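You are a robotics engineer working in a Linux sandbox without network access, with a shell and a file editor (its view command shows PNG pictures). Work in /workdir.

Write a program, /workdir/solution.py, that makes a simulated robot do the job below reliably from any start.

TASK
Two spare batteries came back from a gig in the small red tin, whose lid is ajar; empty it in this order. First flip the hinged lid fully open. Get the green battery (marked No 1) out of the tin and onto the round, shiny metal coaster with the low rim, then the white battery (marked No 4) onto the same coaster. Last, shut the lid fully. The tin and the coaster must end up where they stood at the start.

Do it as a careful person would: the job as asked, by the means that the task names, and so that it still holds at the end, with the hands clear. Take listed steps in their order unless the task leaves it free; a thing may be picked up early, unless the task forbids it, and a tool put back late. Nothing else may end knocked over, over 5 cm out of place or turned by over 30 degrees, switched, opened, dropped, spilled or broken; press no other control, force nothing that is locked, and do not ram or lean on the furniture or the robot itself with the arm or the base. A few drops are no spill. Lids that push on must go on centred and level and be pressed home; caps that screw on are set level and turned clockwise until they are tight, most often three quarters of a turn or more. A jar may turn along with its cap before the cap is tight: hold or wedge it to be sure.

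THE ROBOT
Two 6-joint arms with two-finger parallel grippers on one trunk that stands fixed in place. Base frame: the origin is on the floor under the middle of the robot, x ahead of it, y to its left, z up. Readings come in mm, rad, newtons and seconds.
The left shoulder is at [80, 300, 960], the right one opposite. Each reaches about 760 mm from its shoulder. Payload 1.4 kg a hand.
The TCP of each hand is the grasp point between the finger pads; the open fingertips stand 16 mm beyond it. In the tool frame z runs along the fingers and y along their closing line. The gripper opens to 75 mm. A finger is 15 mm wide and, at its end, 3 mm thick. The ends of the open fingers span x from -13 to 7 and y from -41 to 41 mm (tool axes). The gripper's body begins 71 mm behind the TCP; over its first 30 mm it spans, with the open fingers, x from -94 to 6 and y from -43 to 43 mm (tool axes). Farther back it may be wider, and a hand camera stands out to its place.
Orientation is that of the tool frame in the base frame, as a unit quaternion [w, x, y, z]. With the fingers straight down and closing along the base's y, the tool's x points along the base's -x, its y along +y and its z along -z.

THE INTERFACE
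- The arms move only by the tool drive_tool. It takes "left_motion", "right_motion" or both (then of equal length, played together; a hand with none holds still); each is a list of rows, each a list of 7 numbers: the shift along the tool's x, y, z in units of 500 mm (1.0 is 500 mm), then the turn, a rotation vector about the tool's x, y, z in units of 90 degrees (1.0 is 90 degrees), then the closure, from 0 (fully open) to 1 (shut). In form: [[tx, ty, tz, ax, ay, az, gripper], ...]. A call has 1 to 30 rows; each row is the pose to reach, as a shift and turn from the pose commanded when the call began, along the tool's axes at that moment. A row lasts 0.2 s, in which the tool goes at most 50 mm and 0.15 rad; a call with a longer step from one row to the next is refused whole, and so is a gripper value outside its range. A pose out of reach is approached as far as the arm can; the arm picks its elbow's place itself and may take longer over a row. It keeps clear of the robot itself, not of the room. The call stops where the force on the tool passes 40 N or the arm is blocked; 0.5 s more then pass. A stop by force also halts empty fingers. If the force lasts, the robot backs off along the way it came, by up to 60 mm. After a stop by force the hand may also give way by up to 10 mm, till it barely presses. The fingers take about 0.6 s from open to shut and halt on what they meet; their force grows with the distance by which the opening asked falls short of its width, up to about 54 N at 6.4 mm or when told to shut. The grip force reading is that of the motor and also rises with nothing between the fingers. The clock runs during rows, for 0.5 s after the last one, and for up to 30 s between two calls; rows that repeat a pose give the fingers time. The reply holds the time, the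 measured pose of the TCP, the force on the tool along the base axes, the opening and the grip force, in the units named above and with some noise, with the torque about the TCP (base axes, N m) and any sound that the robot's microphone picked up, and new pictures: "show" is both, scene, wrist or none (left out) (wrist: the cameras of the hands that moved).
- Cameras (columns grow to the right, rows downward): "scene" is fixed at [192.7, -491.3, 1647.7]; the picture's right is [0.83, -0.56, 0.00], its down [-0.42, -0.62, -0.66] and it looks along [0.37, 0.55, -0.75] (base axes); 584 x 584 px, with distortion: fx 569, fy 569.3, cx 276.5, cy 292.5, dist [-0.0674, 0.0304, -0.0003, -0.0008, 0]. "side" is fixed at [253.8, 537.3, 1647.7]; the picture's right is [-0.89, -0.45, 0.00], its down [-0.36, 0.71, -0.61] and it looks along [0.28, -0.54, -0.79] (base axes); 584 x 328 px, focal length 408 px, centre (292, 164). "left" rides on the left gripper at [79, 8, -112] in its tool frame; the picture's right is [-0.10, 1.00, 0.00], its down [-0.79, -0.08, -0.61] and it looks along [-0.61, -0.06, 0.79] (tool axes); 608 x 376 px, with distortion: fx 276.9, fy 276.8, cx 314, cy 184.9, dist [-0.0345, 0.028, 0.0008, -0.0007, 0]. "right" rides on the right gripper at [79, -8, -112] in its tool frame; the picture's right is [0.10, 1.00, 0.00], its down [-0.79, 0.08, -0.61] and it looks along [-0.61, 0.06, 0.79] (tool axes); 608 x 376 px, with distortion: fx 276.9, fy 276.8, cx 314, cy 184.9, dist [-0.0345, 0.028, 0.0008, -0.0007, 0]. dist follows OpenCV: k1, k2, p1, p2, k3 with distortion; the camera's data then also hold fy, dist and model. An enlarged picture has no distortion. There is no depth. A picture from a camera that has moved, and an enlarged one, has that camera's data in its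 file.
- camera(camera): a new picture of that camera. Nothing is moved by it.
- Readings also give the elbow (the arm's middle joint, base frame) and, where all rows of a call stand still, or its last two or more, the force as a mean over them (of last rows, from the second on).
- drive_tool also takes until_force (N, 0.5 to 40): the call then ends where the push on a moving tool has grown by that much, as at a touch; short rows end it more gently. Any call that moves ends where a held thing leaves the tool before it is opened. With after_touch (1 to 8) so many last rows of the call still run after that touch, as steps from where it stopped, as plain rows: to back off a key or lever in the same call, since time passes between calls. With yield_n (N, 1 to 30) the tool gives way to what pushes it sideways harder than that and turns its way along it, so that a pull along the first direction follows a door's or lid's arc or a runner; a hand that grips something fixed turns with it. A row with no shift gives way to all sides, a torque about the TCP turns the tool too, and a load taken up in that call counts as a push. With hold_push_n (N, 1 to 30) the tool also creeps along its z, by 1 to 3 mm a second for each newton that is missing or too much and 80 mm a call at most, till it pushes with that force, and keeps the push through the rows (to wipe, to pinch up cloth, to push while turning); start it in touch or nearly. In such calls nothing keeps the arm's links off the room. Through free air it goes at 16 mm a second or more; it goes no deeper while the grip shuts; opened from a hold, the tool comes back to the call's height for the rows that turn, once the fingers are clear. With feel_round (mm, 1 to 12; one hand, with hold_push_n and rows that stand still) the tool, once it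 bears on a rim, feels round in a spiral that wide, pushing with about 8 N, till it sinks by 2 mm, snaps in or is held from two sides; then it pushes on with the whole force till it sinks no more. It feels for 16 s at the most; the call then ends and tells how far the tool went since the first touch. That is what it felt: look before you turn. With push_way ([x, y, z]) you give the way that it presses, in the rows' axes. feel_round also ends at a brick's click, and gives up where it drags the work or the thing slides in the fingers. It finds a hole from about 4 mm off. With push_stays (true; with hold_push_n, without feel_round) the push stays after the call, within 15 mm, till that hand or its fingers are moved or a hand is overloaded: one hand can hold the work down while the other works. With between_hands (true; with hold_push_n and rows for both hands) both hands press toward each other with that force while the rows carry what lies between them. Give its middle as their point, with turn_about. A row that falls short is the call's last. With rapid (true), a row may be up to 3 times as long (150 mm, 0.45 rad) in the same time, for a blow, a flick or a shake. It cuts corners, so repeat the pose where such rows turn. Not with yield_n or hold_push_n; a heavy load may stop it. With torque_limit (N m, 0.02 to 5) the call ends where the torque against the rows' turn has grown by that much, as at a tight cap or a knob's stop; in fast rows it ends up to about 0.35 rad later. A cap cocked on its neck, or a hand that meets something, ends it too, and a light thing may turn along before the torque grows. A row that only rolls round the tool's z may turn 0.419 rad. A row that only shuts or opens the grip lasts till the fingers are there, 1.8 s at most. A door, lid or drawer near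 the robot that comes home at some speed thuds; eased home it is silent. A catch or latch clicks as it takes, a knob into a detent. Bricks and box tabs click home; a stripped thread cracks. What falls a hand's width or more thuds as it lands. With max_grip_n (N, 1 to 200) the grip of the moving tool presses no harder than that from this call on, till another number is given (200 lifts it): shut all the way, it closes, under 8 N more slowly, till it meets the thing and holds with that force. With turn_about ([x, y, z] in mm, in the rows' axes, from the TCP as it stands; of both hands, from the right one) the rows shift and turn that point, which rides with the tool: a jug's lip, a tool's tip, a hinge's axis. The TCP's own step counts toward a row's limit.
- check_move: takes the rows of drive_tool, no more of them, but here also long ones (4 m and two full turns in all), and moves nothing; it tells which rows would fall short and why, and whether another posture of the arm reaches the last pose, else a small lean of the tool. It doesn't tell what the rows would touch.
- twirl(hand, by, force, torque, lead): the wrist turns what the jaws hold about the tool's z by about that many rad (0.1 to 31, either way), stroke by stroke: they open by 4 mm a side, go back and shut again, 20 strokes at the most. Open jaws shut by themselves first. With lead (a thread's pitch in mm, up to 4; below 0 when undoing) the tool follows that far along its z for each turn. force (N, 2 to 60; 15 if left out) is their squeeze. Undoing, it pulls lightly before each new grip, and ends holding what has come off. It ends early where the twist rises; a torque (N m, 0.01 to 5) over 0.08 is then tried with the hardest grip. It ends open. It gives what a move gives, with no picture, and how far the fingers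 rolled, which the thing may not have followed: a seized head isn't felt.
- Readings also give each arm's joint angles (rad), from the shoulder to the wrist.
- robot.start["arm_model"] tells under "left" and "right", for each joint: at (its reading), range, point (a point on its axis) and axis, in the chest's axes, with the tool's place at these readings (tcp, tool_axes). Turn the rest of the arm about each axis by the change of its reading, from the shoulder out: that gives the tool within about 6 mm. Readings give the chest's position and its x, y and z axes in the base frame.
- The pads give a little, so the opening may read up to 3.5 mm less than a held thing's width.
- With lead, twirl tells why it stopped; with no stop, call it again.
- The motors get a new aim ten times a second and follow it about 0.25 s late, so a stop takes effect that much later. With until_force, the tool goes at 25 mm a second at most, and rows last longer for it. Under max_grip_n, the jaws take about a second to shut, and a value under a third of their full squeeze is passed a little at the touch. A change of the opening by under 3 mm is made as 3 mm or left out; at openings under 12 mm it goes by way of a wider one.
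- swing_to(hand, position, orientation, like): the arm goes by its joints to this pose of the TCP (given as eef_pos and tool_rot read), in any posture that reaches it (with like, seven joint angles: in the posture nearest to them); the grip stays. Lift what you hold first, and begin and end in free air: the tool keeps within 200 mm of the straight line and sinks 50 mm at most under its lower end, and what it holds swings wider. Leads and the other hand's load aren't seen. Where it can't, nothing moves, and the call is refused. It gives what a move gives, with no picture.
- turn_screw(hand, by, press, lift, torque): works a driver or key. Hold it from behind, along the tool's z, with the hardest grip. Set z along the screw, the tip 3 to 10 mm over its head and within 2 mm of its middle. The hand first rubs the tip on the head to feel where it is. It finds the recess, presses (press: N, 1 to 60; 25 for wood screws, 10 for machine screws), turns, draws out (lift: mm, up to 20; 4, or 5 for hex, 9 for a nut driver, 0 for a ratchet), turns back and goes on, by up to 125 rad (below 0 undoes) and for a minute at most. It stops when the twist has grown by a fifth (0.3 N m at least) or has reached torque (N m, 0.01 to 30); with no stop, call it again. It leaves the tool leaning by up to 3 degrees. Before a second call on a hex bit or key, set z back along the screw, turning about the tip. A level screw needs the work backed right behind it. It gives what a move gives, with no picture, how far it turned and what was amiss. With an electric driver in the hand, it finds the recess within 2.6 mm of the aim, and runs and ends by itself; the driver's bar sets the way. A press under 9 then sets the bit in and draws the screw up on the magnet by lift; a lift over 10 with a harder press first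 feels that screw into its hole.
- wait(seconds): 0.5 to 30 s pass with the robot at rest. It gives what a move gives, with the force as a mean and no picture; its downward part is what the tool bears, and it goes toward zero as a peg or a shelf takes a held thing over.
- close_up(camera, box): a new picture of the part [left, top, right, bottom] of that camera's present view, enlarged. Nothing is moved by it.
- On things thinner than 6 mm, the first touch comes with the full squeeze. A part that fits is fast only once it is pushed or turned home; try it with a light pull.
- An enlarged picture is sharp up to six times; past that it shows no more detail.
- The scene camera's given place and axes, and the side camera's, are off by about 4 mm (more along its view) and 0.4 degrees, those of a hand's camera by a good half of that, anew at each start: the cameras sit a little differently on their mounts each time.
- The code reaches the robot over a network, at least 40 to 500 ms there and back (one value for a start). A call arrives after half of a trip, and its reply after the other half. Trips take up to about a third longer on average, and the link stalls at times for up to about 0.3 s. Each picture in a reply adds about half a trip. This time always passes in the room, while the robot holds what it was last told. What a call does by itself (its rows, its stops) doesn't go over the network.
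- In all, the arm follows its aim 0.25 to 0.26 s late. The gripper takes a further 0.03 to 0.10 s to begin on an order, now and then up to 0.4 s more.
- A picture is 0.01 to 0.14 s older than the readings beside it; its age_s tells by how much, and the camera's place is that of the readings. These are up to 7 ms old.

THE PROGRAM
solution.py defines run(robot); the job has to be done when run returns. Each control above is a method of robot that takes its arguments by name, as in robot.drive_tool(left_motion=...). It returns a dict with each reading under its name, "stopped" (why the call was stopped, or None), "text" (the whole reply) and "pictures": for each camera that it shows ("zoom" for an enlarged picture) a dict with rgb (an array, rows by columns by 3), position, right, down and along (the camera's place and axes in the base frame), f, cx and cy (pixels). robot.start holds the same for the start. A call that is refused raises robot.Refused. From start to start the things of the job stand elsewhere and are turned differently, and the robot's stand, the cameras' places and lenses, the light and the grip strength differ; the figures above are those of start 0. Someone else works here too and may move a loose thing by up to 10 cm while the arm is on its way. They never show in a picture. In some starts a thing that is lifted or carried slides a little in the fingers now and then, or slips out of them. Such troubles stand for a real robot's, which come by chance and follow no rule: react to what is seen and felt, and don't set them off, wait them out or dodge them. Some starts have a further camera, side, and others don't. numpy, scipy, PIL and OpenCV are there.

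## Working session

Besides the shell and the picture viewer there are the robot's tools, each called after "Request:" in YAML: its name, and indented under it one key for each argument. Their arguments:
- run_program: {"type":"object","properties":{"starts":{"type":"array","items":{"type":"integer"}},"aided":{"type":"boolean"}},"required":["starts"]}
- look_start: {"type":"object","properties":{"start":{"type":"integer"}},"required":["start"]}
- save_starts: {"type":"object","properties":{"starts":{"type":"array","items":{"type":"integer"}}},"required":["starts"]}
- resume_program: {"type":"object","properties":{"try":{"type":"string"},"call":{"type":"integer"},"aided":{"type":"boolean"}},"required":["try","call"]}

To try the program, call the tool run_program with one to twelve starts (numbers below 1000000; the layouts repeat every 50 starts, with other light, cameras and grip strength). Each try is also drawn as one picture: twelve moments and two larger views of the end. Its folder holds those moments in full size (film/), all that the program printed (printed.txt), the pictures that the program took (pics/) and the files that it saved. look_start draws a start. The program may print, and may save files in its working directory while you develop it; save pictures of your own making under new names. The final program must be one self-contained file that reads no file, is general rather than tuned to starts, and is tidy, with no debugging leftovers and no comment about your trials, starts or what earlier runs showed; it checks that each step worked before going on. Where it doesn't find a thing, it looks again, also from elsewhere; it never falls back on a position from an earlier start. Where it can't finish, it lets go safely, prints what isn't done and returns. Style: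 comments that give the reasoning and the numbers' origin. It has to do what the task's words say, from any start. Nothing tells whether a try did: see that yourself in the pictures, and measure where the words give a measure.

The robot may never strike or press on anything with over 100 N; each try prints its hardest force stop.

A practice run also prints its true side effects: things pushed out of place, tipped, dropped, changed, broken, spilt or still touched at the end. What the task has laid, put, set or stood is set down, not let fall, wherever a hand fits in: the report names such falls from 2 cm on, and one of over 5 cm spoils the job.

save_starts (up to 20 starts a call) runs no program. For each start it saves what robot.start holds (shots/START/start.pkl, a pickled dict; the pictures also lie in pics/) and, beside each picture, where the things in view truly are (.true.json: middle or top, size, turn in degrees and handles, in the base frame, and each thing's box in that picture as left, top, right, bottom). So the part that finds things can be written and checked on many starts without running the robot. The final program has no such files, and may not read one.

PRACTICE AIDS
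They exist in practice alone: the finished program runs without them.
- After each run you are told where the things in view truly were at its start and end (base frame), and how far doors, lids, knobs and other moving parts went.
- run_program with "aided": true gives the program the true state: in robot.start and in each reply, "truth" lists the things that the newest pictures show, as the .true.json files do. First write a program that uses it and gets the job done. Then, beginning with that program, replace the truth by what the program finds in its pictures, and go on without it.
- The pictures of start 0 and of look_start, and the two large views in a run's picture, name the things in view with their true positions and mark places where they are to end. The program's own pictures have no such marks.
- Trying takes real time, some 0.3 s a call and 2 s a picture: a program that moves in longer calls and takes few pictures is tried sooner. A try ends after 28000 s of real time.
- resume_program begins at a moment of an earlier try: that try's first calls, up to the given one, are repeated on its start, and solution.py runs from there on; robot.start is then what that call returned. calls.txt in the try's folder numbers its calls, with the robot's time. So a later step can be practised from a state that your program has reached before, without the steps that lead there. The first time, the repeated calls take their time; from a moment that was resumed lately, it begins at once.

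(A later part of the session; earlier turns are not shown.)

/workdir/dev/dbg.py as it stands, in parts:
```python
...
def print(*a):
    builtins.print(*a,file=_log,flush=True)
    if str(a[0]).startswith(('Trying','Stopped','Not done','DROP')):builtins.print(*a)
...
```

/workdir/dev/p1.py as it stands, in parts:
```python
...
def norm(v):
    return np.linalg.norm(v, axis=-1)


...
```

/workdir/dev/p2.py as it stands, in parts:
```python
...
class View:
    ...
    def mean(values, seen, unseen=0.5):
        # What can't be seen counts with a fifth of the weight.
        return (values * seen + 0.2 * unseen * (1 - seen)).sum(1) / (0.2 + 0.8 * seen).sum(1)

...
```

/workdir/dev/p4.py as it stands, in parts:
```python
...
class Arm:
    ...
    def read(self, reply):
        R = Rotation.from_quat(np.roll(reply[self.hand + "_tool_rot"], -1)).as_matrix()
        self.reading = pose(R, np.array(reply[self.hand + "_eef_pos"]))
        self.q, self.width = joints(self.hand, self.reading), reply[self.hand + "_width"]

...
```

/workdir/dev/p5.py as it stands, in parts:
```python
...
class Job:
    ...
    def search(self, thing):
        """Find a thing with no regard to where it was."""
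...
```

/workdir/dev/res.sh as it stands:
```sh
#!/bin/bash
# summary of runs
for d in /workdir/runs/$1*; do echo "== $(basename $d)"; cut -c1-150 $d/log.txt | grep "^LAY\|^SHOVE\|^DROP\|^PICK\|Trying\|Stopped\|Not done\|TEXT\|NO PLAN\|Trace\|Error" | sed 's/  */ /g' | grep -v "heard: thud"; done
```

Request:
run_program:
  starts: [532,602,607,634,640,615]

```text
start 532: the program ran to its end; ended at 455 s after 204 calls; force stops 0; side effects: none; picture: runs/058_start532/film.png
truly, at the start (base frame, mm): pick tin lid middle [571.0, 51.0, 971.0], turned to 29.6 degrees (shut 0.0, open 115.0); rechargeable battery middle [558.0, 60.0, 942.0], turned -90.0 degrees; metal coaster middle [682.0, -103.0, 937.0], turned 27.0 degrees; rechargeable battery middle [583.0, 40.0, 942.0], turned -90.0 degrees; clear key middle [570.0, 319.0, 946.0], slid to -0.0 (shut 0.0, open 2.0); keypad full stop key middle [570.0, 338.0, 946.0], slid to -0.0 (shut 0.0, open 2.0); keypad zero key middle [570.0, 366.0, 946.0], slid to -0.0 (shut 0.0, open 2.0); right arrow key middle [570.0, 399.0, 946.0], slid to -0.0 (shut 0.0, open 2.0); keypad enter key middle [590.0, 319.0, 947.0], slid to -0.0 (shut 0.0, open 2.0); keypad three key middle [590.0, 338.0, 947.0], slid to -0.0 (shut 0.0, open 2.0); down arrow key middle [570.0, 418.0, 946.0], slid to -0.0 (shut 0.0, open 2.0); keypad two key middle [590.0, 356.0, 947.0], slid to -0.0 (shut 0.0, open 2.0); keypad one key middle [590.0, 375.0, 947.0], slid to -0.0 (shut 0.0, open 2.0); left arrow key middle [570.0, 436.0, 946.0], slid to -0.0 (shut 0.0, open 2.0); keypad equals key middle [611.0, 319.0, 948.0], slid to -0.0 (shut 0.0, open 2.0); keypad six key middle [611.0, 338.0, 948.0], slid to -0.0 (shut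 0.0, open 2.0)
truly, at the end (base frame, mm): pick tin lid middle [568.0, 49.0, 954.0], turned to -0.0 degrees (shut 0.0, open 115.0); rechargeable battery middle [674.0, -94.0, 948.0], turned -73.0 degrees; metal coaster middle [682.0, -103.0, 937.0], turned 27.0 degrees; rechargeable battery middle [681.0, -122.0, 948.0], turned -72.0 degrees; clear key middle [570.0, 319.0, 946.0], slid to -0.0 (shut 0.0, open 2.0); keypad full stop key middle [570.0, 338.0, 946.0], slid to -0.0 (shut 0.0, open 2.0); keypad zero key middle [570.0, 366.0, 946.0], slid to -0.0 (shut 0.0, open 2.0); keypad enter key middle [590.0, 319.0, 947.0], slid to -0.0 (shut 0.0, open 2.0); right arrow key middle [570.0, 399.0, 946.0], slid to -0.0 (shut 0.0, open 2.0); keypad three key middle [590.0, 338.0, 947.0], slid to -0.0 (shut 0.0, open 2.0); keypad two key middle [590.0, 356.0, 947.0], slid to -0.0 (shut 0.0, open 2.0); down arrow key middle [570.0, 418.0, 946.0], slid to -0.0 (shut 0.0, open 2.0); keypad one key middle [590.0, 375.0, 947.0], slid to -0.0 (shut 0.0, open 2.0); left arrow key middle [570.0, 436.0, 946.0], slid to -0.0 (shut 0.0, open 2.0); keypad equals key middle [611.0, 319.0, 948.0], slid to -0.0 (shut 0.0, open 2.0); keypad six key middle [611.0, 338.0, 948.0], slid to -0.0 (shut 0.0, open 2.0)
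truly, parts that move: pick tin lid turns from 0 (shut) to 115 (open) degrees: 29.6 at the start, -0 to 114.7 on the way, -0 at the end; clear key slides from 0 (shut) to 2 (open) mm: -0 at the start, -0 to -0 on the way, -0 at the end; keypad full stop key slides from 0 (shut) to 2 (open) mm: -0 at the start, -0 to -0 on the way, -0 at the end; keypad zero key slides from 0 (shut) to 2 (open) mm: -0 at the start, -0 to -0 on the way, -0 at the end; right arrow key slides from 0 (shut) to 2 (open) mm: -0 at the start, -0 to -0 on the way, -0 at the end; keypad enter key slides from 0 (shut) to 2 (open) mm: -0 at the start, -0 to -0 on the way, -0 at the end; keypad three key slides from 0 (shut) to 2 (open) mm: -0 at the start, -0 to -0 on the way, -0 at the end; down arrow key slides from 0 (shut) to 2 (open) mm: -0 at the start, -0 to -0 on the way, -0 at the end
Trying again: the left arm stopped in row 8 (left hand): the held thing left the tool; the commanded pose is now the measured one

start 602: the program ran to its end; ended at 526 s after 244 calls; force stops 0; side effects: none; picture: runs/058_start602/film.png
truly, at the start (base frame, mm): pick tin lid middle [621.0, 101.0, 971.0], turned to 29.6 degrees (shut 0.0, open 115.0); rechargeable battery middle [608.0, 110.0, 942.0], turned -90.0 degrees; metal coaster middle [760.0, -3.0, 937.0], turned 48.0 degrees; clear key middle [620.0, 369.0, 946.0], slid to -0.0 (shut 0.0, open 2.0); keypad full stop key middle [620.0, 388.0, 946.0], slid to -0.0 (shut 0.0, open 2.0); keypad zero key middle [620.0, 416.0, 946.0], slid to -0.0 (shut 0.0, open 2.0); keypad enter key middle [640.0, 369.0, 947.0], slid to -0.0 (shut 0.0, open 2.0); keypad three key middle [640.0, 388.0, 947.0], slid to -0.0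 (shut 0.0, open 2.0); keypad two key middle [640.0, 406.0, 947.0], slid to -0.0 (shut 0.0, open 2.0); right arrow key middle [620.0, 449.0, 946.0], slid to -0.0 (shut 0.0, open 2.0); keypad one key middle [640.0, 425.0, 947.0], slid to -0.0 (shut 0.0, open 2.0); keypad equals key middle [661.0, 369.0, 948.0], slid to -0.0 (shut 0.0, open 2.0); down arrow key middle [620.0, 468.0, 946.0], slid to -0.0 (shut 0.0, open 2.0); keypad six key middle [661.0, 388.0, 948.0], slid to -0.0 (shut 0.0, open 2.0); keypad five key middle [661.0, 406.0, 948.0], slid to -0.0 (shut 0.0, open 2.0); left arrow key middle [620.0, 486.0, 946.0], slid to -0.0 (shut 0.0, open 2.0)
truly, at the end (base frame, mm): pick tin lid middle [617.0, 97.0, 954.0], turned to -0.0 degrees (shut 0.0, open 115.0); rechargeable battery middle [740.0, -27.0, 948.0], turned -75.0 degrees; metal coaster middle [762.0, -3.0, 937.0], turned 49.0 degrees; rechargeable battery middle [741.0, 2.0, 948.0], turned -69.0 degrees; clear key middle [620.0, 369.0, 946.0], slid to -0.0 (shut 0.0, open 2.0); keypad full stop key middle [620.0, 388.0, 946.0], slid to -0.0 (shut 0.0, open 2.0); keypad enter key middle [640.0, 369.0, 947.0], slid to -0.0 (shut 0.0, open 2.0); keypad zero key middle [620.0, 416.0, 946.0], slid to -0.0 (shut 0.0, open 2.0); keypad three key middle [640.0, 388.0, 947.0], slid to -0.0 (shut 0.0, open 2.0); keypad two key middle [640.0, 406.0, 947.0], slid to -0.0 (shut 0.0, open 2.0); keypad equals key middle [661.0, 369.0, 948.0], slid to -0.0 (shut 0.0, open 2.0); right arrow key middle [620.0, 449.0, 946.0], slid to -0.0 (shut 0.0, open 2.0); keypad one key middle [640.0, 425.0, 947.0], slid to -0.0 (shut 0.0, open 2.0); keypad six key middle [661.0, 388.0, 948.0], slid to -0.0 (shut 0.0, open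 2.0); down arrow key middle [620.0, 468.0, 946.0], slid to -0.0 (shut 0.0, open 2.0); keypad five key middle [661.0, 406.0, 948.0], slid to -0.0 (shut 0.0, open 2.0)
truly, parts that move: pick tin lid turns from 0 (shut) to 115 (open) degrees: 29.6 at the start, -0 to 115 on the way, -0 at the end; clear key slides from 0 (shut) to 2 (open) mm: -0 at the start, -0 to -0 on the way, -0 at the end; keypad full stop key slides from 0 (shut) to 2 (open) mm: -0 at the start, -0 to -0 on the way, -0 at the end; keypad zero key slides from 0 (shut) to 2 (open) mm: -0 at the start, -0 to -0 on the way, -0 at the end; keypad enter key slides from 0 (shut) to 2 (open) mm: -0 at the start, -0 to -0 on the way, -0 at the end; keypad three key slides from 0 (shut) to 2 (open) mm: -0 at the start, -0 to -0 on the way, -0 at the end; keypad two key slides from 0 (shut) to 2 (open) mm: -0 at the start, -0 to -0 on the way, -0 at the end; right arrow key slides from 0 (shut) to 2 (open) mm: -0 at the start, -0 to -0 on the way, -0 at the end
Trying again: the right arm stopped in row 11 (right hand): the held thing left the tool; the commanded pose is now the measured one

start 607: the program ran to its end; ended at 463 s after 215 calls; force stops 0; side effects: none; picture: runs/058_start607/film.png
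truly, at the start (base frame, mm): pick tin lid middle [621.0, 101.0, 971.0], turned to 29.6 degrees (shut 0.0, open 115.0); rechargeable battery middle [608.0, 110.0, 942.0], turned -90.0 degrees; metal coaster middle [737.0, -31.0, 937.0], turned -114.0 degrees; rechargeable battery middle [633.0, 90.0, 942.0], turned -90.0 degrees; clear key middle [620.0, 369.0, 946.0], slid to -0.0 (shut 0.0, open 2.0); keypad full stop key middle [620.0, 388.0, 946.0], slid to -0.0 (shut 0.0, open 2.0); keypad zero key middle [620.0, 416.0, 946.0], slid to -0.0 (shut 0.0, open 2.0); keypad enter key middle [640.0, 369.0, 947.0], slid to -0.0 (shut 0.0, open 2.0); keypad three key middle [640.0, 388.0, 947.0], slid to -0.0 (shut 0.0, open 2.0); keypad two key middle [640.0, 406.0, 947.0], slid to -0.0 (shut 0.0, open 2.0); right arrow key middle [620.0, 449.0, 946.0], slid to -0.0 (shut 0.0, open 2.0); keypad equals key middle [661.0, 369.0, 948.0], slid to -0.0 (shut 0.0, open 2.0); keypad one key middle [640.0, 425.0, 947.0], slid to -0.0 (shut 0.0, open 2.0); keypad six key middle [661.0, 388.0, 948.0], slid to -0.0 (shut 0.0, open 2.0); down arrow key middle [620.0, 468.0, 946.0], slid to -0.0 (shut 0.0, open 2.0); mouse pad middle [685.0, -301.0, 934.0], turned -90.0 degrees
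truly, at the end (base frame, mm): pick tin lid middle [618.0, 97.0, 954.0], turned to -0.0 degrees (shut 0.0, open 115.0); rechargeable battery middle [735.0, -50.0, 948.0], turned -53.0 degrees; metal coaster middle [737.0, -31.0, 937.0], turned -114.0 degrees; rechargeable battery middle [720.0, -27.0, 948.0], turned -53.0 degrees; clear key middle [620.0, 369.0, 946.0], slid to -0.0 (shut 0.0, open 2.0); keypad full stop key middle [620.0, 388.0, 946.0], slid to -0.0 (shut 0.0, open 2.0); keypad enter key middle [640.0, 369.0, 947.0], slid to -0.0 (shut 0.0, open 2.0); keypad zero key middle [620.0, 416.0, 946.0], slid to -0.0 (shut 0.0, open 2.0); keypad three key middle [640.0, 388.0, 947.0], slid to -0.0 (shut 0.0, open 2.0); keypad two key middle [640.0, 406.0, 947.0], slid to -0.0 (shut 0.0, open 2.0); keypad equals key middle [661.0, 369.0, 948.0], slid to -0.0 (shut 0.0, open 2.0); right arrow key middle [620.0, 449.0, 946.0], slid to -0.0 (shut 0.0, open 2.0); keypad one key middle [640.0, 425.0, 947.0], slid to -0.0 (shut 0.0, open 2.0); keypad six key middle [661.0, 388.0, 948.0], slid to -0.0 (shut 0.0, open 2.0); down arrow key middle [620.0, 468.0, 946.0], slid to -0.0 (shut 0.0, open 2.0); keypad five key middle [661.0, 406.0, 948.0], slid to -0.0 (shut 0.0, open 2.0)
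truly, parts that move: pick tin lid turns from 0 (shut) to 115 (open) degrees: 29.6 at the start, -0 to 114.2 on the way, -0 at the end; clear key slides from 0 (shut) to 2 (open) mm: -0 at the start, -0 to -0 on the way, -0 at the end; keypad full stop key slides from 0 (shut) to 2 (open) mm: -0 at the start, -0 to -0 on the way, -0 at the end; keypad zero key slides from 0 (shut) to 2 (open) mm: -0 at the start, -0 to -0 on the way, -0 at the end; keypad enter key slides from 0 (shut) to 2 (open) mm: -0 at the start, -0 to -0 on the way, -0 at the end; keypad three key slides from 0 (shut) to 2 (open) mm: -0 at the start, -0 to -0 on the way, -0 at the end; keypad two key slides from 0 (shut) to 2 (open) mm: -0 at the start, -0 to -0 on the way, -0 at the end; right arrow key slides from 0 (shut) to 2 (open) mm: -0 at the start, -0 to -0 on the way, -0 at the end
Trying again: the coaster was not seen where it was expected

start 634: the program ran to its end; ended at 327 s after 148 calls; force stops 0; side effects: none; picture: runs/058_start634/film.png
truly, at the start (base frame, mm): pick tin lid middle [571.0, 51.0, 971.0], turned to 29.6 degrees (shut 0.0, open 115.0); rechargeable battery middle [558.0, 60.0, 942.0], turned -90.0 degrees; metal coaster middle [671.0, -91.0, 937.0], turned -109.0 degrees; rechargeable battery middle [583.0, 40.0, 942.0], turned -90.0 degrees; clear key middle [570.0, 319.0, 946.0], slid to -0.0 (shut 0.0, open 2.0); keypad full stop key middle [570.0, 338.0, 946.0], slid to -0.0 (shut 0.0, open 2.0); keypad zero key middle [570.0, 366.0, 946.0], slid to -0.0 (shut 0.0, open 2.0); right arrow key middle [570.0, 399.0, 946.0], slid to -0.0 (shut 0.0, open 2.0); keypad enter key middle [590.0, 319.0, 947.0], slid to -0.0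 (shut 0.0, open 2.0); keypad three key middle [590.0, 338.0, 947.0], slid to -0.0 (shut 0.0, open 2.0); down arrow key middle [570.0, 418.0, 946.0], slid to -0.0 (shut 0.0, open 2.0); keypad two key middle [590.0, 356.0, 947.0], slid to -0.0 (shut 0.0, open 2.0); keypad one key middle [590.0, 375.0, 947.0], slid to -0.0 (shut 0.0, open 2.0); left arrow key middle [570.0, 436.0, 946.0], slid to -0.0 (shut 0.0, open 2.0); keypad equals key middle [611.0, 319.0, 948.0], slid to -0.0 (shut 0.0, open 2.0); keypad six key middle [611.0, 338.0, 948.0], slid to -0.0 (shut 0.0, open 2.0)
truly, at the end (base frame, mm): pick tin lid middle [566.0, 46.0, 954.0], turned to -0.0 degrees (shut 0.0, open 115.0); rechargeable battery middle [664.0, -82.0, 948.0], turned -72.0 degrees; metal coaster middle [671.0, -91.0, 937.0], turned -109.0 degrees; rechargeable battery middle [671.0, -112.0, 948.0], turned -71.0 degrees; clear key middle [570.0, 319.0, 946.0], slid to -0.0 (shut 0.0, open 2.0); keypad full stop key middle [570.0, 338.0, 946.0], slid to -0.0 (shut 0.0, open 2.0); keypad zero key middle [570.0, 366.0, 946.0], slid to -0.0 (shut 0.0, open 2.0); right arrow key middle [570.0, 399.0, 946.0], slid to -0.0 (shut 0.0, open 2.0); keypad enter key middle [590.0, 319.0, 947.0], slid to -0.0 (shut 0.0, open 2.0); keypad three key middle [590.0, 338.0, 947.0], slid to -0.0 (shut 0.0, open 2.0); keypad two key middle [590.0, 356.0, 947.0], slid to -0.0 (shut 0.0, open 2.0); down arrow key middle [570.0, 418.0, 946.0], slid to -0.0 (shut 0.0, open 2.0); keypad one key middle [590.0, 375.0, 947.0], slid to -0.0 (shut 0.0, open 2.0); left arrow key middle [570.0, 436.0, 946.0], slid to -0.0 (shut 0.0, open 2.0); keypad equals key middle [611.0, 319.0, 948.0], slid to -0.0 (shut 0.0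, open 2.0); keypad six key middle [611.0, 338.0, 948.0], slid to -0.0 (shut 0.0, open 2.0)
truly, parts that move: pick tin lid turns from 0 (shut) to 115 (open) degrees: 29.6 at the start, -0 to 115 on the way, -0 at the end; clear key slides from 0 (shut) to 2 (open) mm: -0 at the start, -0 to -0 on the way, -0 at the end; keypad full stop key slides from 0 (shut) to 2 (open) mm: -0 at the start, -0 to -0 on the way, -0 at the end; keypad zero key slides from 0 (shut) to 2 (open) mm: -0 at the start, -0 to -0 on the way, -0 at the end; right arrow key slides from 0 (shut) to 2 (open) mm: -0 at the start, -0 to -0 on the way, -0 at the end; keypad enter key slides from 0 (shut) to 2 (open) mm: -0 at the start, -0 to -0 on the way, -0 at the end; keypad three key slides from 0 (shut) to 2 (open) mm: -0 at the start, -0 to -0 on the way, -0 at the end; down arrow key slides from 0 (shut) to 2 (open) mm: -0 at the start, -0 to -0 on the way, -0 at the end

start 640: the program ran to its end; ended at 334 s after 154 calls; force stops 0; side effects: none; picture: runs/058_start640/film.png
truly, at the start (base frame, mm): pick tin lid middle [571.0, 51.0, 971.0], turned to 29.6 degrees (shut 0.0, open 115.0); rechargeable battery middle [558.0, 60.0, 942.0], turned -90.0 degrees; metal coaster middle [703.0, -99.0, 937.0], turned -65.0 degrees; rechargeable battery middle [583.0, 40.0, 942.0], turned -90.0 degrees; clear key middle [570.0, 319.0, 946.0], slid to -0.0 (shut 0.0, open 2.0); keypad full stop key middle [570.0, 338.0, 946.0], slid to -0.0 (shut 0.0, open 2.0); keypad zero key middle [570.0, 366.0, 946.0], slid to -0.0 (shut 0.0, open 2.0); keypad enter key middle [590.0, 319.0, 947.0], slid to -0.0 (shut 0.0, open 2.0); keypad three key middle [590.0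, 338.0, 947.0], slid to -0.0 (shut 0.0, open 2.0); keypad two key middle [590.0, 356.0, 947.0], slid to -0.0 (shut 0.0, open 2.0); keypad equals key middle [611.0, 319.0, 948.0], slid to -0.0 (shut 0.0, open 2.0); keypad six key middle [611.0, 338.0, 948.0], slid to -0.0 (shut 0.0, open 2.0); keypad five key middle [611.0, 356.0, 948.0], slid to -0.0 (shut 0.0, open 2.0); keypad plus key middle [632.0, 319.0, 950.0], slid to -0.0 (shut 0.0, open 2.0); keypad nine key middle [632.0, 338.0, 950.0], slid to -0.0 (shut 0.0, open 2.0); mouse pad middle [635.0, -351.0, 934.0], turned -90.0 degrees
truly, at the end (base frame, mm): pick tin lid middle [568.0, 47.0, 954.0], turned to -0.0 degrees (shut 0.0, open 115.0); rechargeable battery middle [690.0, -109.0, 948.0], turned 108.0 degrees; metal coaster middle [703.0, -99.0, 937.0], turned -65.0 degrees; rechargeable battery middle [695.0, -123.0, 948.0], turned -72.0 degrees; clear key middle [570.0, 319.0, 946.0], slid to -0.0 (shut 0.0, open 2.0); keypad full stop key middle [570.0, 338.0, 946.0], slid to -0.0 (shut 0.0, open 2.0); keypad zero key middle [570.0, 366.0, 946.0], slid to -0.0 (shut 0.0, open 2.0); keypad enter key middle [590.0, 319.0, 947.0], slid to -0.0 (shut 0.0, open 2.0); keypad three key middle [590.0, 338.0, 947.0], slid to -0.0 (shut 0.0, open 2.0); keypad two key middle [590.0, 356.0, 947.0], slid to -0.0 (shut 0.0, open 2.0); down arrow key middle [570.0, 418.0, 946.0], slid to -0.0 (shut 0.0, open 2.0); keypad one key middle [590.0, 375.0, 947.0], slid to -0.0 (shut 0.0, open 2.0); left arrow key middle [570.0, 436.0, 946.0], slid to -0.0 (shut 0.0, open 2.0); keypad equals key middle [611.0, 319.0, 948.0], slid to -0.0 (shut 0.0, open 2.0); keypad six key middle [611.0, 338.0, 948.0], slid to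 -0.0 (shut 0.0, open 2.0); keypad five key middle [611.0, 356.0, 948.0], slid to -0.0 (shut 0.0, open 2.0)
truly, parts that move: pick tin lid turns from 0 (shut) to 115 (open) degrees: 29.6 at the start, -0 to 114.2 on the way, -0 at the end; clear key slides from 0 (shut) to 2 (open) mm: -0 at the start, -0 to -0 on the way, -0 at the end; keypad full stop key slides from 0 (shut) to 2 (open) mm: -0 at the start, -0 to -0 on the way, -0 at the end; keypad zero key slides from 0 (shut) to 2 (open) mm: -0 at the start, -0 to -0 on the way, -0 at the end; keypad enter key slides from 0 (shut) to 2 (open) mm: -0 at the start, -0 to -0 on the way, -0 at the end; keypad three key slides from 0 (shut) to 2 (open) mm: -0 at the start, -0 to -0 on the way, -0 at the end; keypad two key slides from 0 (shut) to 2 (open) mm: -0 at the start, -0 to -0 on the way, -0 at the end; keypad equals key slides from 0 (shut) to 2 (open) mm: -0 at the start, -0 to -0 on the way, -0 at the end

start 615: the program ran to its end; ended at 260 s after 127 calls; force stops 0; side effects: none; picture: runs/058_start615/film.png
truly, at the start (base frame, mm): pick tin lid middle [521.0, 51.0, 971.0], turned to 29.6 degrees (shut 0.0, open 115.0); rechargeable battery middle [508.0, 60.0, 942.0], turned -90.0 degrees; metal coaster middle [567.0, -63.0, 937.0], turned -174.0 degrees; rechargeable battery middle [533.0, 40.0, 942.0], turned -90.0 degrees; clear key middle [520.0, 319.0, 946.0], slid to -0.0 (shut 0.0, open 2.0); keypad full stop key middle [520.0, 338.0, 946.0], slid to -0.0 (shut 0.0, open 2.0); keypad zero key middle [520.0, 366.0, 946.0], slid to -0.0 (shut 0.0, open 2.0); keypad enter key middle [540.0, 319.0, 947.0], slid to -0.0 (shut 0.0, open 2.0); keypad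 three key middle [540.0, 338.0, 947.0], slid to -0.0 (shut 0.0, open 2.0); keypad two key middle [540.0, 356.0, 947.0], slid to -0.0 (shut 0.0, open 2.0); right arrow key middle [520.0, 399.0, 946.0], slid to -0.0 (shut 0.0, open 2.0); keypad equals key middle [561.0, 319.0, 948.0], slid to -0.0 (shut 0.0, open 2.0); keypad one key middle [540.0, 375.0, 947.0], slid to -0.0 (shut 0.0, open 2.0); keypad six key middle [561.0, 338.0, 948.0], slid to -0.0 (shut 0.0, open 2.0); down arrow key middle [520.0, 418.0, 946.0], slid to -0.0 (shut 0.0, open 2.0); keypad five key middle [561.0, 356.0, 948.0], slid to -0.0 (shut 0.0, open 2.0)
truly, at the end (base frame, mm): pick tin lid middle [517.0, 47.0, 954.0], turned to -0.0 degrees (shut 0.0, open 115.0); rechargeable battery middle [573.0, -75.0, 948.0], turned -66.0 degrees; metal coaster middle [567.0, -63.0, 937.0], turned -174.0 degrees; rechargeable battery middle [559.0, -49.0, 948.0], turned -64.0 degrees; clear key middle [520.0, 319.0, 946.0], slid to -0.0 (shut 0.0, open 2.0); keypad full stop key middle [520.0, 338.0, 946.0], slid to -0.0 (shut 0.0, open 2.0); keypad enter key middle [540.0, 319.0, 947.0], slid to -0.0 (shut 0.0, open 2.0); keypad zero key middle [520.0, 366.0, 946.0], slid to -0.0 (shut 0.0, open 2.0); keypad three key middle [540.0, 338.0, 947.0], slid to -0.0 (shut 0.0, open 2.0); keypad two key middle [540.0, 356.0, 947.0], slid to -0.0 (shut 0.0, open 2.0); keypad equals key middle [561.0, 319.0, 948.0], slid to -0.0 (shut 0.0, open 2.0); right arrow key middle [520.0, 399.0, 946.0], slid to -0.0 (shut 0.0, open 2.0); keypad one key middle [540.0, 375.0, 947.0], slid to -0.0 (shut 0.0, open 2.0); keypad six key middle [561.0, 338.0, 948.0], slid to -0.0 (shut 0.0, open 2.0); keypad five key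 middle [561.0, 356.0, 948.0], slid to -0.0 (shut 0.0, open 2.0); down arrow key middle [520.0, 418.0, 946.0], slid to -0.0 (shut 0.0, open 2.0)
truly, parts that move: pick tin lid turns from 0 (shut) to 115 (open) degrees: 29.6 at the start, -0 to 114.5 on the way, -0 at the end; clear key slides from 0 (shut) to 2 (open) mm: -0 at the start, -0 to -0 on the way, -0 at the end; keypad full stop key slides from 0 (shut) to 2 (open) mm: -0 at the start, -0 to -0 on the way, -0 at the end; keypad zero key slides from 0 (shut) to 2 (open) mm: -0 at the start, -0 to -0 on the way, -0 at the end; keypad enter key slides from 0 (shut) to 2 (open) mm: -0 at the start, -0 to -0 on the way, -0 at the end; keypad three key slides from 0 (shut) to 2 (open) mm: -0 at the start, -0 to -0 on the way, -0 at the end; keypad two key slides from 0 (shut) to 2 (open) mm: -0 at the start, -0 to -0 on the way, -0 at the end; right arrow key slides from 0 (shut) to 2 (open) mm: -0 at the start, -0 to -0 on the way, -0 at the end
```

```bash
cd /workdir/dev; ./res.sh 058 | cut -c1-130; grep -B3 -A1 "Trying" ../runs/058_start532/log.txt ../runs/058_start602/log.txt -h | cut -c1-130
```

```text
== 058_start532
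PICK green cost 10.5 w 20.0 at [562.6 62.5 950.3]
LAY green cost 2.1 at [529. -49.8 939.4] yaw -15 twist 0 slope -0
TEXT stopped in row 8 (left hand): the held thing left the tool; the commanded pose is now the measured one
Trying again: the left arm stopped in row 8 (left hand): the held thing left the tool; the commanded pose is now the measured one
PICK green cost 5.7 w 20.0 at [545.4 0.2 947.2]
LAY green cost 0.6 at [676.3 -92.1 946.9] yaw 18 twist 0 slope 0
PICK white cost 3.1 w 20.0 at [587.1 41.1 950. ]
LAY white cost 2.1 at [528.9 -50.9 938.9] yaw -15 twist 0 slope -0
PICK white cost 1.7 w 32.0 at [506.5 -46.5 948. ]
LAY white cost 4.3 at [ 684.1 -123.3 949.1] yaw 17 twist 0 slope -6
== 058_start602
PICK green cost 6.5 w 20.0 at [595.6 112.6 953.4]
LAY green cost 4.5 at [583.3 -1.5 944.1] yaw -0 twist -12 slope -6
PICK green cost 5.0 w 32.0 at [557.2 -2.5 950.1]
TEXT stopped in row 11 (right hand): the held thing left the tool; the commanded pose is now the measured one
Trying again: the right arm stopped in row 11 (right hand): the held thing left the tool; the commanded pose is now the measured o
PICK green cost 2.7 w 32.0 at [547.9 -1.7 951.3]
LAY green cost 13.4 at [727.5 -18.3 950.1] yaw 17 twist -45 slope -0
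PICK white cost 2.9 w 20.0 at [629.4 92.5 953.1]
LAY white cost 2.2 at [585.5 -0.2 942. ] yaw -15 twist 0 slope -0
PICK white cost 2.7 w 32.0 at [557.1 3.5 951. ]
LAY white cost 12.9 at [723.9 4. 950.3] yaw 24 twist -40 slope -3
NO PLAN
== 058_start607
PICK green cost 7.8 w 20.0 at [598.2 113.1 950.6]
LAY green cost 2.1 at [575.7 11.4 939.5] yaw 0 twist 0 slope -0
Trying again: the coaster was not seen where it was expected
PICK green cost 5.0 w 32.0 at [546.7 11.7 948.9]
LAY green cost 6.2 at [717.9 -58.1 948.6] yaw 38 twist -26 slope 0
PICK white cost 4.0 w 20.0 at [629.3 91. 951.9]
LAY white cost 2.3 at [574.5 11.1 940.8] yaw 0 twist 0 slope -0
PICK white cost 2.7 w 32.0 at [545.1 11.9 949.5]
LAY white cost 8.5 at [703. -33.9 949.7] yaw 38 twist -26 slope -6
== 058_start615
PICK green cost 9.3 w 20.0 at [507.5 62.6 950.7]
LAY green cost 0.1 at [571.8 -73.8 947.4] yaw 25 twist 0 slope -0
PICK white cost 3.1 w 20.0 at [532.4 43.1 950.6]
LAY white cost 1.3 at [559.7 -49. 947.4] yaw 25 twist 0 slope -0
== 058_start634
PICK green cost 7.3 w 20.0 at [558.6 59.6 951. ]
LAY green cost 2.1 at [539.2 -72.9 940.4] yaw -30 twist 0 slope -0
PICK green cost 1.1 w 32.0 at [526.3 -62.8 949.3]
LAY green cost 1.9 at [660.2 -84.3 949.3] yaw 19 twist 0 slope -3
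PICK white cost 6.8 w 20.0 at [581.8 38. 950.6]
LAY white cost 2.6 at [ 670.1 -113.8 948.3] yaw 19 twist 0 slope 0
== 058_start640
PICK green cost 6.0 w 20.0 at [559. 60.3 950.7]
LAY green cost 2.4 at [536.7 -51.7 939.5] yaw -15 twist 0 slope -0
PICK green cost 3.4 w 32.0 at [522.2 -47.6 947.7]
LAY green cost 1.4 at [688.1 -93.6 947.4] yaw 17 twist 0 slope 0
PICK white cost 5.9 w 24.0 at [583.3 39.3 950.1]
LAY white cost 5.4 at [ 696.6 -123.2 948.9] yaw 17 twist 0 slope -3
LAY green cost 2.1 at [529.  -49.8 939.4] yaw -15 twist 0 slope -0
TEXT stopped in row 8 (left hand): the held thing left the tool; the commanded pose is now the measured one
    left to [525.4 -55.2 987.8] miss [-11.  -31.7 -19.5] w 0.0 t 108.9 F [0.4, 0.1, 0.7]
Trying again: the left arm stopped in row 8 (left hand): the held thing left the tool; the commanded pose is now the measured one
    left to [ 336.9  298.4 1060. ] miss [-0.7  1.  -2.3] w 0.0 t 113.6 F [3.3, -1.2, 2.0]
--
    open 0.0 -> 13.2 t 164.6
TEXT stopped in row 11 (right hand): the held thing left the tool; the commanded pose is now the measured one
    right to [561.6  -2.7 999.5] miss [-0.9 -1.2 13.7] w 0.4 t 167.8 F [0.2, 0.1, 0.8]
Trying again: the right arm stopped in row 11 (right hand): the held thing left the tool; the commanded pose is now the measured o
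    right to [ 561.1   -2.5 1010.6] miss [0.5 0.8 4.4] w 0.4 t 170.5 F [0.1, -0.9, -2.8]
```

```bash
cd /workdir/dev; cat > t_roll.py <<'EOF'
import re,glob,numpy as np
num=lambda s:np.array([float(v) for v in s.split()])
rows=[]
for f in sorted(glob.glob('../runs/0[4-9]*/log.txt')):
    if int(f.split('/')[2][:3])<44:continue
    L=open(f).read().split('\n');co=None
    for i,l in enumerate(L):
        m=re.search(r'co \[(.*?)\]',l)
        if m and 'fit coaster' in l and float(re.search(r' q (\S+)',l)[1])>.7:co=num(m[1])
        m=re.match(r'LAY (\w+) cost (\S+) at \[(.*?)\] yaw (\S+) twist (\S+) slope (\S+)',l)
        if not m or co is None:continue
        p=num(m[3])
        if np.linalg.norm(p[:2]-co)>45:continue
        for k in L[i+1:]:
            if k.startswith(('LAY','Trying')):break
            n=re.search(r'\] %s (\S+) coaster \[(.*?)\] yaw (\S+)'%m[1],k)
            if n and float(n[1])>.55:
                a=np.radians(float(m[4]));R=np.array([[np.cos(a),np.sin(a)],[-np.sin(a),np.cos(a)]])
                q=num(n[2]);rows.append((float(m[5]),f.split('/')[2],m[1],float(m[6]),R@(p[:2]-co),R@(q[:2]-p[:2]),(float(n[3])-float(m[4])+90)%180-90,np.linalg.norm(q[:2]-co)));break
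np.set_printoptions(precision=0,suppress=True)
for r in sorted(rows,key=lambda r:r[0]):
    if abs(r[0])>=12:print('tw %3.0f %s %s sl %2.0f aim %s moved %s dyaw %.0f r %.0f'%r)
z=np.array([r[5] for r in rows if abs(r[0])<12]);print(len(z),z.mean(0),z.std(0),np.abs(z).max(0))
EOF
python3 t_roll.py
```

```text
tw -50 050_start548 green sl -0 aim [-32.  -8.] moved [17. -6.] dyaw -2 r 21
tw -45 046_start401 green sl  0 aim [-32.  -8.] moved [15. -1.] dyaw 0 r 19
tw -45 046_start402 green sl -0 aim [-32.  -8.] moved [7. 2.] dyaw 2 r 25
tw -45 049_start512 green sl  0 aim [-32.  -8.] moved [10.  3.] dyaw 3 r 23
tw -45 050_start535 green sl  0 aim [-32.  -8.] moved [ 15. -11.] dyaw -6 r 26
tw -45 050_start546 green sl  0 aim [-32.  -8.] moved [16.  1.] dyaw 0 r 18
tw -45 050_start548 white sl  0 aim [-26.  15.] moved [13.  1.] dyaw -7 r 20
tw -45 052_start551 green sl  0 aim [-32.  -8.] moved [ 12. -19.] dyaw -22 r 34
tw -45 052_start551 white sl -3 aim [-26.  15.] moved [13. -2.] dyaw -1 r 19
tw -45 058_start602 green sl -0 aim [-32.  -8.] moved [ 3. -9.] dyaw -4 r 34
tw -40 046_start401 white sl -6 aim [-26.  15.] moved [13. -1.] dyaw -1 r 19
tw -40 046_start423 white sl  0 aim [-26.  15.] moved [16. -0.] dyaw 0 r 18
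tw -40 046_start444 white sl -3 aim [-26.  15.] moved [10. -1.] dyaw 0 r 21
tw -40 049_start512 white sl -3 aim [-26.  19.] moved [15. -3.] dyaw -2 r 19
tw -40 049_start526 white sl -0 aim [-26.  11.] moved [ 13. -10.] dyaw -3 r 13
tw -40 050_start521 white sl -6 aim [-26.  15.] moved [14.  0.] dyaw 2 r 20
tw -40 050_start546 white sl -6 aim [-26.  19.] moved [14. -0.] dyaw -8 r 22
tw -40 052_start573 white sl  0 aim [-26.  15.] moved [15.  0.] dyaw -1 r 19
tw -40 052_start594 white sl -3 aim [-26.  15.] moved [10. -0.] dyaw 0 r 22
tw -40 058_start602 white sl -3 aim [-26.  19.] moved [ 9. -6.] dyaw -5 r 21
tw -35 046_start423 green sl  0 aim [-29. -12.] moved [17. -4.] dyaw 0 r 20
tw -35 049_start510 white sl -0 aim [-26.  15.] moved [14.  1.] dyaw 3 r 19
tw -35 049_start526 green sl -3 aim [-29. -11.] moved [ 15. -10.] dyaw -4 r 26
tw -35 050_start521 green sl -3 aim [-29. -11.] moved [13. -9.] dyaw -4 r 26
tw -35 052_start500 green sl  0 aim [-29. -11.] moved [16. -2.] dyaw -1 r 18
tw -35 052_start573 green sl  0 aim [-29. -12.] moved [ 15. -11.] dyaw -4 r 26
tw -31 046_start444 green sl  0 aim [-29. -12.] moved [11.  2.] dyaw 1 r 21
tw -31 050_start503 green sl  0 aim [-29. -12.] moved [13. -2.] dyaw 2 r 21
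tw -31 052_start500 white sl  0 aim [-26.  15.] moved [16. -3.] dyaw 5 r 16
tw -31 052_start553 green sl  0 aim [-29. -12.] moved [15. -2.] dyaw 2 r 21
tw -31 052_start553 white sl  0 aim [-26.  15.] moved [15.  1.] dyaw -2 r 19
tw -31 052_start594 green sl  0 aim [-29. -12.] moved [9. 1.] dyaw 0 r 23
tw -26 046_start407 green sl  0 aim [-29. -12.] moved [18.  0.] dyaw -1 r 16
tw -26 046_start407 white sl -6 aim [-26.  15.] moved [15.  1.] dyaw -1 r 19
tw -26 046_start449 green sl  0 aim [-29. -12.] moved [17.  1.] dyaw 2 r 17
tw -26 046_start449 white sl  0 aim [-26.  15.] moved [14.  1.] dyaw 1 r 20
tw -26 049_start510 green sl  0 aim [-29. -12.] moved [16. -7.] dyaw -4 r 23
tw -26 052_start599 green sl  0 aim [-29. -12.] moved [15. -3.] dyaw -2 r 21
tw -26 052_start599 white sl -6 aim [-26.  11.] moved [14. -1.] dyaw -2 r 16
tw -26 058_start607 green sl  0 aim [-29. -12.] moved [15.  0.] dyaw 2 r 18
tw -26 058_start607 white sl -6 aim [-26.  15.] moved [15.  1.] dyaw 0 r 19
tw -20 050_start513 green sl -3 aim [-29. -12.] moved [18. -2.] dyaw -4 r 18
tw  26 045_start74 white sl -6 aim [-29. -20.] moved [21.  8.] dyaw 6 r 14
tw  45 050_start535 white sl -0 aim [-32.   6.] moved [10.  2.] dyaw 2 r 23
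28 [ 0. -0.] [4. 1.] [16.  3.]
```

```bash
cd /workdir/runs/058_start607; grep -B9 -A6 "Trying" log.txt | cut -c1-130
```

```text
  [31] green 0.99 mat [574.6  13.5 939.5] yaw 0 true None 0.5s
PLAN right 50/21 -> right 50/21 1.6s
    left to [ 428.   299.5 1060. ] miss [-0.2 -0.3 -0.1] w 74.9 t 131.1 F [3.4, -1.0, 2.4]
    right to [ 428.9 -296.7 1060. ] miss [1.1 0.1 0.6] w 74.9 t 135.1 F [4.0, -0.8, 2.6]
    right to [ 512.6   57.8 1057.5] miss [ 1.2 -0.6 -0.9] w 74.9 t 143.1 F [-1.1, 0.6, 0.7]
  [32] fit tin right q 0.94 s 1.7 tin [617.6 102.2] yaw -39.5 lid 113.5 co [734.3 -30. ] desk 932.9 0.1s
    right to [ 636.8  -82.2 1047.5] miss [0.7 1.7 5.7] w 74.9 t 146.6 F [2.9, 2.2, 0.0]
  [33] fit coaster right q 0.62 s 1.6 tin [617.4 102. ] yaw -39.4 lid 113.6 co [735.1 -30. ] desk 933.4 0.2s
  [34] fit coaster scene q 1.00 s 0.1 tin [617.6 102.2] yaw -39.5 lid 113.5 co [734.2 -30. ] desk 933.0 0.1s
Trying again: the coaster was not seen where it was expected
    right to [ 552.6   60.6 1031.2] miss [0.7 0.8 3. ] w 74.9 t 150.7 F [4.8, 3.8, 1.6]
  [35] fit tin right q 0.99 s 2.2 tin [617.2 101.5] yaw -39.5 lid 113.6 co [733.8 -30.6] desk 933.0 0.1s
    right to [ 530.1  -10.6 1038.4] miss [ 0.3 -0.6  1.1] w 74.9 t 153.6 F [-6.2, -3.5, -3.5]
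  [36] fit tin right q 0.88 s 1.9 tin [616.9 101.3] yaw -39.6 lid 113.7 co [733.6 -30.8] desk 933.4 0.1s
  [37] fit coaster right q 0.00 s 0.0 tin [616.9 101.3] yaw -39.6 lid 113.7 co [733.6 -30.8] desk 933.4 0.1s
  [38] green 0.89 mat [576.1  11.8 940.4] yaw 2 true None 0.4s
```

Request:
run_program:
  starts: [604,614,616,619,620,622,624,627,628,629,641]

```text
start 604: the program ran to its end; ended at 279 s after 119 calls; force stops 0; side effects: none; picture: runs/059_start604/film.png
truly, at the start (base frame, mm): pick tin lid middle [571.0, 51.0, 971.0], turned to 29.6 degrees (shut 0.0, open 115.0); rechargeable battery middle [558.0, 60.0, 942.0], turned -90.0 degrees; metal coaster middle [488.0, -80.0, 937.0], turned 70.0 degrees; rechargeable battery middle [583.0, 40.0, 942.0], turned -90.0 degrees; clear key middle [570.0, 319.0, 946.0], slid to -0.0 (shut 0.0, open 2.0); keypad full stop key middle [570.0, 338.0, 946.0], slid to -0.0 (shut 0.0, open 2.0); keypad zero key middle [570.0, 366.0, 946.0], slid to -0.0 (shut 0.0, open 2.0); right arrow key middle [570.0, 399.0, 946.0], slid to -0.0 (shut 0.0, open 2.0); keypad enter key middle [590.0, 319.0, 947.0], slid to -0.0 (shut 0.0, open 2.0); keypad three key middle [590.0, 338.0, 947.0], slid to -0.0 (shut 0.0, open 2.0); down arrow key middle [570.0, 418.0, 946.0], slid to -0.0 (shut 0.0, open 2.0); keypad two key middle [590.0, 356.0, 947.0], slid to -0.0 (shut 0.0, open 2.0); keypad one key middle [590.0, 375.0, 947.0], slid to -0.0 (shut 0.0, open 2.0); left arrow key middle [570.0, 436.0, 946.0], slid to -0.0 (shut 0.0, open 2.0); keypad equals key middle [611.0, 319.0, 948.0], slid to -0.0 (shut 0.0, open 2.0); up arrow key middle [590.0, 418.0, 947.0], slid to -0.0 (shut 0.0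, open 2.0)
truly, at the end (base frame, mm): pick tin lid middle [568.0, 47.0, 954.0], turned to -0.0 degrees (shut 0.0, open 115.0); rechargeable battery middle [491.0, -68.0, 948.0], turned -132.0 degrees; metal coaster middle [488.0, -80.0, 937.0], turned 70.0 degrees; rechargeable battery middle [476.0, -95.0, 948.0], turned -132.0 degrees; clear key middle [570.0, 319.0, 946.0], slid to -0.0 (shut 0.0, open 2.0); keypad full stop key middle [570.0, 338.0, 946.0], slid to -0.0 (shut 0.0, open 2.0); keypad zero key middle [570.0, 366.0, 946.0], slid to -0.0 (shut 0.0, open 2.0); right arrow key middle [570.0, 399.0, 946.0], slid to -0.0 (shut 0.0, open 2.0); keypad enter key middle [590.0, 319.0, 947.0], slid to -0.0 (shut 0.0, open 2.0); keypad three key middle [590.0, 338.0, 947.0], slid to -0.0 (shut 0.0, open 2.0); keypad two key middle [590.0, 356.0, 947.0], slid to -0.0 (shut 0.0, open 2.0); down arrow key middle [570.0, 418.0, 946.0], slid to -0.0 (shut 0.0, open 2.0); keypad one key middle [590.0, 375.0, 947.0], slid to -0.0 (shut 0.0, open 2.0); left arrow key middle [570.0, 436.0, 946.0], slid to -0.0 (shut 0.0, open 2.0); keypad equals key middle [611.0, 319.0, 948.0], slid to -0.0 (shut 0.0, open 2.0); keypad six key middle [611.0, 338.0, 948.0], slid to -0.0 (shut 0.0, open 2.0)
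truly, parts that move: pick tin lid turns from 0 (shut) to 115 (open) degrees: 29.6 at the start, -0 to 113.2 on the way, -0 at the end; clear key slides from 0 (shut) to 2 (open) mm: -0 at the start, -0 to -0 on the way, -0 at the end; keypad full stop key slides from 0 (shut) to 2 (open) mm: -0 at the start, -0 to -0 on the way, -0 at the end; keypad zero key slides from 0 (shut) to 2 (open) mm: -0 at the start, -0 to -0 on the way, -0 at the end; right arrow key slides from 0 (shut) to 2 (open) mm: -0 at the start, -0 to -0 on the way, -0 at the end; keypad enter key slides from 0 (shut) to 2 (open) mm: -0 at the start, -0 to -0 on the way, -0 at the end; keypad three key slides from 0 (shut) to 2 (open) mm: -0 at the start, -0 to -0 on the way, -0 at the end; down arrow key slides from 0 (shut) to 2 (open) mm: -0 at the start, -0 to -0 on the way, -0 at the end

start 614: the program ran to its end; ended at 292 s after 110 calls; force stops 0; side effects: none; picture: runs/059_start614/film.png
truly, at the start (base frame, mm): pick tin lid middle [471.0, 101.0, 971.0], turned to 29.6 degrees (shut 0.0, open 115.0); rechargeable battery middle [458.0, 110.0, 942.0], turned -90.0 degrees; metal coaster middle [448.0, -48.0, 937.0], turned -169.0 degrees; rechargeable battery middle [483.0, 90.0, 942.0], turned -90.0 degrees; clear key middle [470.0, 369.0, 946.0], slid to -0.0 (shut 0.0, open 2.0); desk up key middle [332.0, -546.0, 887.0], slid to -0.0 (shut 0.0, open 2.0); keypad full stop key middle [470.0, 388.0, 946.0], slid to -0.0 (shut 0.0, open 2.0); keypad enter key middle [490.0, 369.0, 947.0], slid to -0.0 (shut 0.0, open 2.0); desk down key middle [332.0, -572.0, 887.0], slid to -0.0 (shut 0.0, open 2.0); keypad zero key middle [470.0, 416.0,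 946.0], slid to -0.0 (shut 0.0, open 2.0); keypad three key middle [490.0, 388.0, 947.0], slid to -0.0 (shut 0.0, open 2.0); keypad two key middle [490.0, 406.0, 947.0], slid to -0.0 (shut 0.0, open 2.0); sit key middle [332.0, -598.0, 887.0], slid to -0.0 (shut 0.0, open 2.0); keypad equals key middle [511.0, 369.0, 948.0], slid to -0.0 (shut 0.0, open 2.0); right arrow key middle [470.0, 449.0, 946.0], slid to -0.0 (shut 0.0, open 2.0); keypad six key middle [511.0, 388.0, 948.0], slid to -0.0 (shut 0.0, open 2.0)
truly, at the end (base frame, mm): pick tin lid middle [467.0, 97.0, 954.0], turned to -0.0 degrees (shut 0.0, open 115.0); rechargeable battery middle [454.0, -38.0, 948.0], turned -133.0 degrees; metal coaster middle [448.0, -48.0, 937.0], turned -169.0 degrees; rechargeable battery middle [434.0, -61.0, 948.0], turned -133.0 degrees; clear key middle [470.0, 369.0, 946.0], slid to -0.0 (shut 0.0, open 2.0); keypad full stop key middle [470.0, 388.0, 946.0], slid to -0.0 (shut 0.0, open 2.0); keypad enter key middle [490.0, 369.0, 947.0], slid to -0.0 (shut 0.0, open 2.0); keypad zero key middle [470.0, 416.0, 946.0], slid to -0.0 (shut 0.0, open 2.0); keypad three key middle [490.0, 388.0, 947.0], slid to -0.0 (shut 0.0, open 2.0); desk up key middle [332.0, -546.0, 887.0], slid to -0.0 (shut 0.0, open 2.0); keypad two key middle [490.0, 406.0, 947.0], slid to -0.0 (shut 0.0, open 2.0); keypad equals key middle [511.0, 369.0, 948.0], slid to -0.0 (shut 0.0, open 2.0); desk down key middle [332.0, -572.0, 887.0], slid to -0.0 (shut 0.0, open 2.0); keypad six key middle [511.0, 388.0, 948.0], slid to -0.0 (shut 0.0, open 2.0); keypad one key middle [490.0, 425.0, 947.0], slid to -0.0 (shut 0.0, open 2.0); right arrow key middle [470.0, 449.0, 946.0], slid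 to -0.0 (shut 0.0, open 2.0)
truly, parts that move: pick tin lid turns from 0 (shut) to 115 (open) degrees: 29.6 at the start, -0 to 113.9 on the way, -0 at the end; clear key slides from 0 (shut) to 2 (open) mm: -0 at the start, -0 to -0 on the way, -0 at the end; desk up key slides from 0 (shut) to 2 (open) mm: -0 at the start, -0 to -0 on the way, -0 at the end; keypad full stop key slides from 0 (shut) to 2 (open) mm: -0 at the start, -0 to -0 on the way, -0 at the end; keypad enter key slides from 0 (shut) to 2 (open) mm: -0 at the start, -0 to -0 on the way, -0 at the end; desk down key slides from 0 (shut) to 2 (open) mm: -0 at the start, -0 to -0 on the way, -0 at the end; keypad zero key slides from 0 (shut) to 2 (open) mm: -0 at the start, -0 to -0 on the way, -0 at the end; keypad three key slides from 0 (shut) to 2 (open) mm: -0 at the start, -0 to -0 on the way, -0 at the end

start 616: the program ran to its end; ended at 261 s after 106 calls; force stops 0; side effects: none; picture: runs/059_start616/film.png
truly, at the start (base frame, mm): pick tin lid middle [521.0, 151.0, 971.0], turned to 29.6 degrees (shut 0.0, open 115.0); rechargeable battery middle [508.0, 160.0, 942.0], turned -90.0 degrees; metal coaster middle [500.0, 16.0, 937.0], turned 150.0 degrees; rechargeable battery middle [533.0, 140.0, 942.0], turned -90.0 degrees; desk up key middle [382.0, -496.0, 887.0], slid to -0.0 (shut 0.0, open 2.0); desk down key middle [382.0, -522.0, 887.0], slid to -0.0 (shut 0.0, open 2.0); sit key middle [382.0, -548.0, 887.0], slid to -0.0 (shut 0.0, open 2.0); stand key middle [382.0, -574.0, 887.0], slid to -0.0 (shut 0.0, open 2.0); clear key middle [520.0, 419.0, 946.0], slid to -0.0 (shut 0.0, open 2.0); keypad full stop key middle [520.0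, 438.0, 946.0], slid to -0.0 (shut 0.0, open 2.0); keypad zero key middle [520.0, 466.0, 946.0], slid to -0.0 (shut 0.0, open 2.0); keypad enter key middle [540.0, 419.0, 947.0], slid to -0.0 (shut 0.0, open 2.0); keypad three key middle [540.0, 438.0, 947.0], slid to -0.0 (shut 0.0, open 2.0); right arrow key middle [520.0, 499.0, 946.0], slid to -0.0 (shut 0.0, open 2.0); keypad two key middle [540.0, 456.0, 947.0], slid to -0.0 (shut 0.0, open 2.0); keypad one key middle [540.0, 475.0, 947.0], slid to -0.0 (shut 0.0, open 2.0)
truly, at the end (base frame, mm): pick tin lid middle [518.0, 147.0, 954.0], turned to -0.0 degrees (shut 0.0, open 115.0); rechargeable battery middle [488.0, 8.0, 948.0], turned -123.0 degrees; metal coaster middle [500.0, 16.0, 937.0], turned 150.0 degrees; rechargeable battery middle [508.0, 33.0, 948.0], turned -123.0 degrees; desk up key middle [382.0, -496.0, 887.0], slid to -0.0 (shut 0.0, open 2.0); desk down key middle [382.0, -522.0, 887.0], slid to -0.0 (shut 0.0, open 2.0); sit key middle [382.0, -548.0, 887.0], slid to -0.0 (shut 0.0, open 2.0); stand key middle [382.0, -574.0, 887.0], slid to -0.0 (shut 0.0, open 2.0); clear key middle [520.0, 419.0, 946.0], slid to -0.0 (shut 0.0, open 2.0); keypad full stop key middle [520.0, 438.0, 946.0], slid to -0.0 (shut 0.0, open 2.0); keypad zero key middle [520.0, 466.0, 946.0], slid to -0.0 (shut 0.0, open 2.0); keypad enter key middle [540.0, 419.0, 947.0], slid to -0.0 (shut 0.0, open 2.0); keypad three key middle [540.0, 438.0, 947.0], slid to -0.0 (shut 0.0, open 2.0); keypad two key middle [540.0, 456.0, 947.0], slid to -0.0 (shut 0.0, open 2.0); right arrow key middle [520.0, 499.0, 946.0], slid to -0.0 (shut 0.0, open 2.0); keypad one key middle [540.0, 475.0, 947.0], slid to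 -0.0 (shut 0.0, open 2.0)
truly, parts that move: pick tin lid turns from 0 (shut) to 115 (open) degrees: 29.6 at the start, -0 to 113.8 on the way, -0 at the end; desk up key slides from 0 (shut) to 2 (open) mm: -0 at the start, -0 to -0 on the way, -0 at the end; desk down key slides from 0 (shut) to 2 (open) mm: -0 at the start, -0 to -0 on the way, -0 at the end; sit key slides from 0 (shut) to 2 (open) mm: -0 at the start, -0 to -0 on the way, -0 at the end; stand key slides from 0 (shut) to 2 (open) mm: -0 at the start, -0 to -0 on the way, -0 at the end; clear key slides from 0 (shut) to 2 (open) mm: -0 at the start, -0 to -0 on the way, -0 at the end; keypad full stop key slides from 0 (shut) to 2 (open) mm: -0 at the start, -0 to -0 on the way, -0 at the end; keypad zero key slides from 0 (shut) to 2 (open) mm: -0 at the start, -0 to -0 on the way, -0 at the end

start 619: the program ran to its end; ended at 277 s after 110 calls; force stops 0; side effects: none; picture: runs/059_start619/film.png
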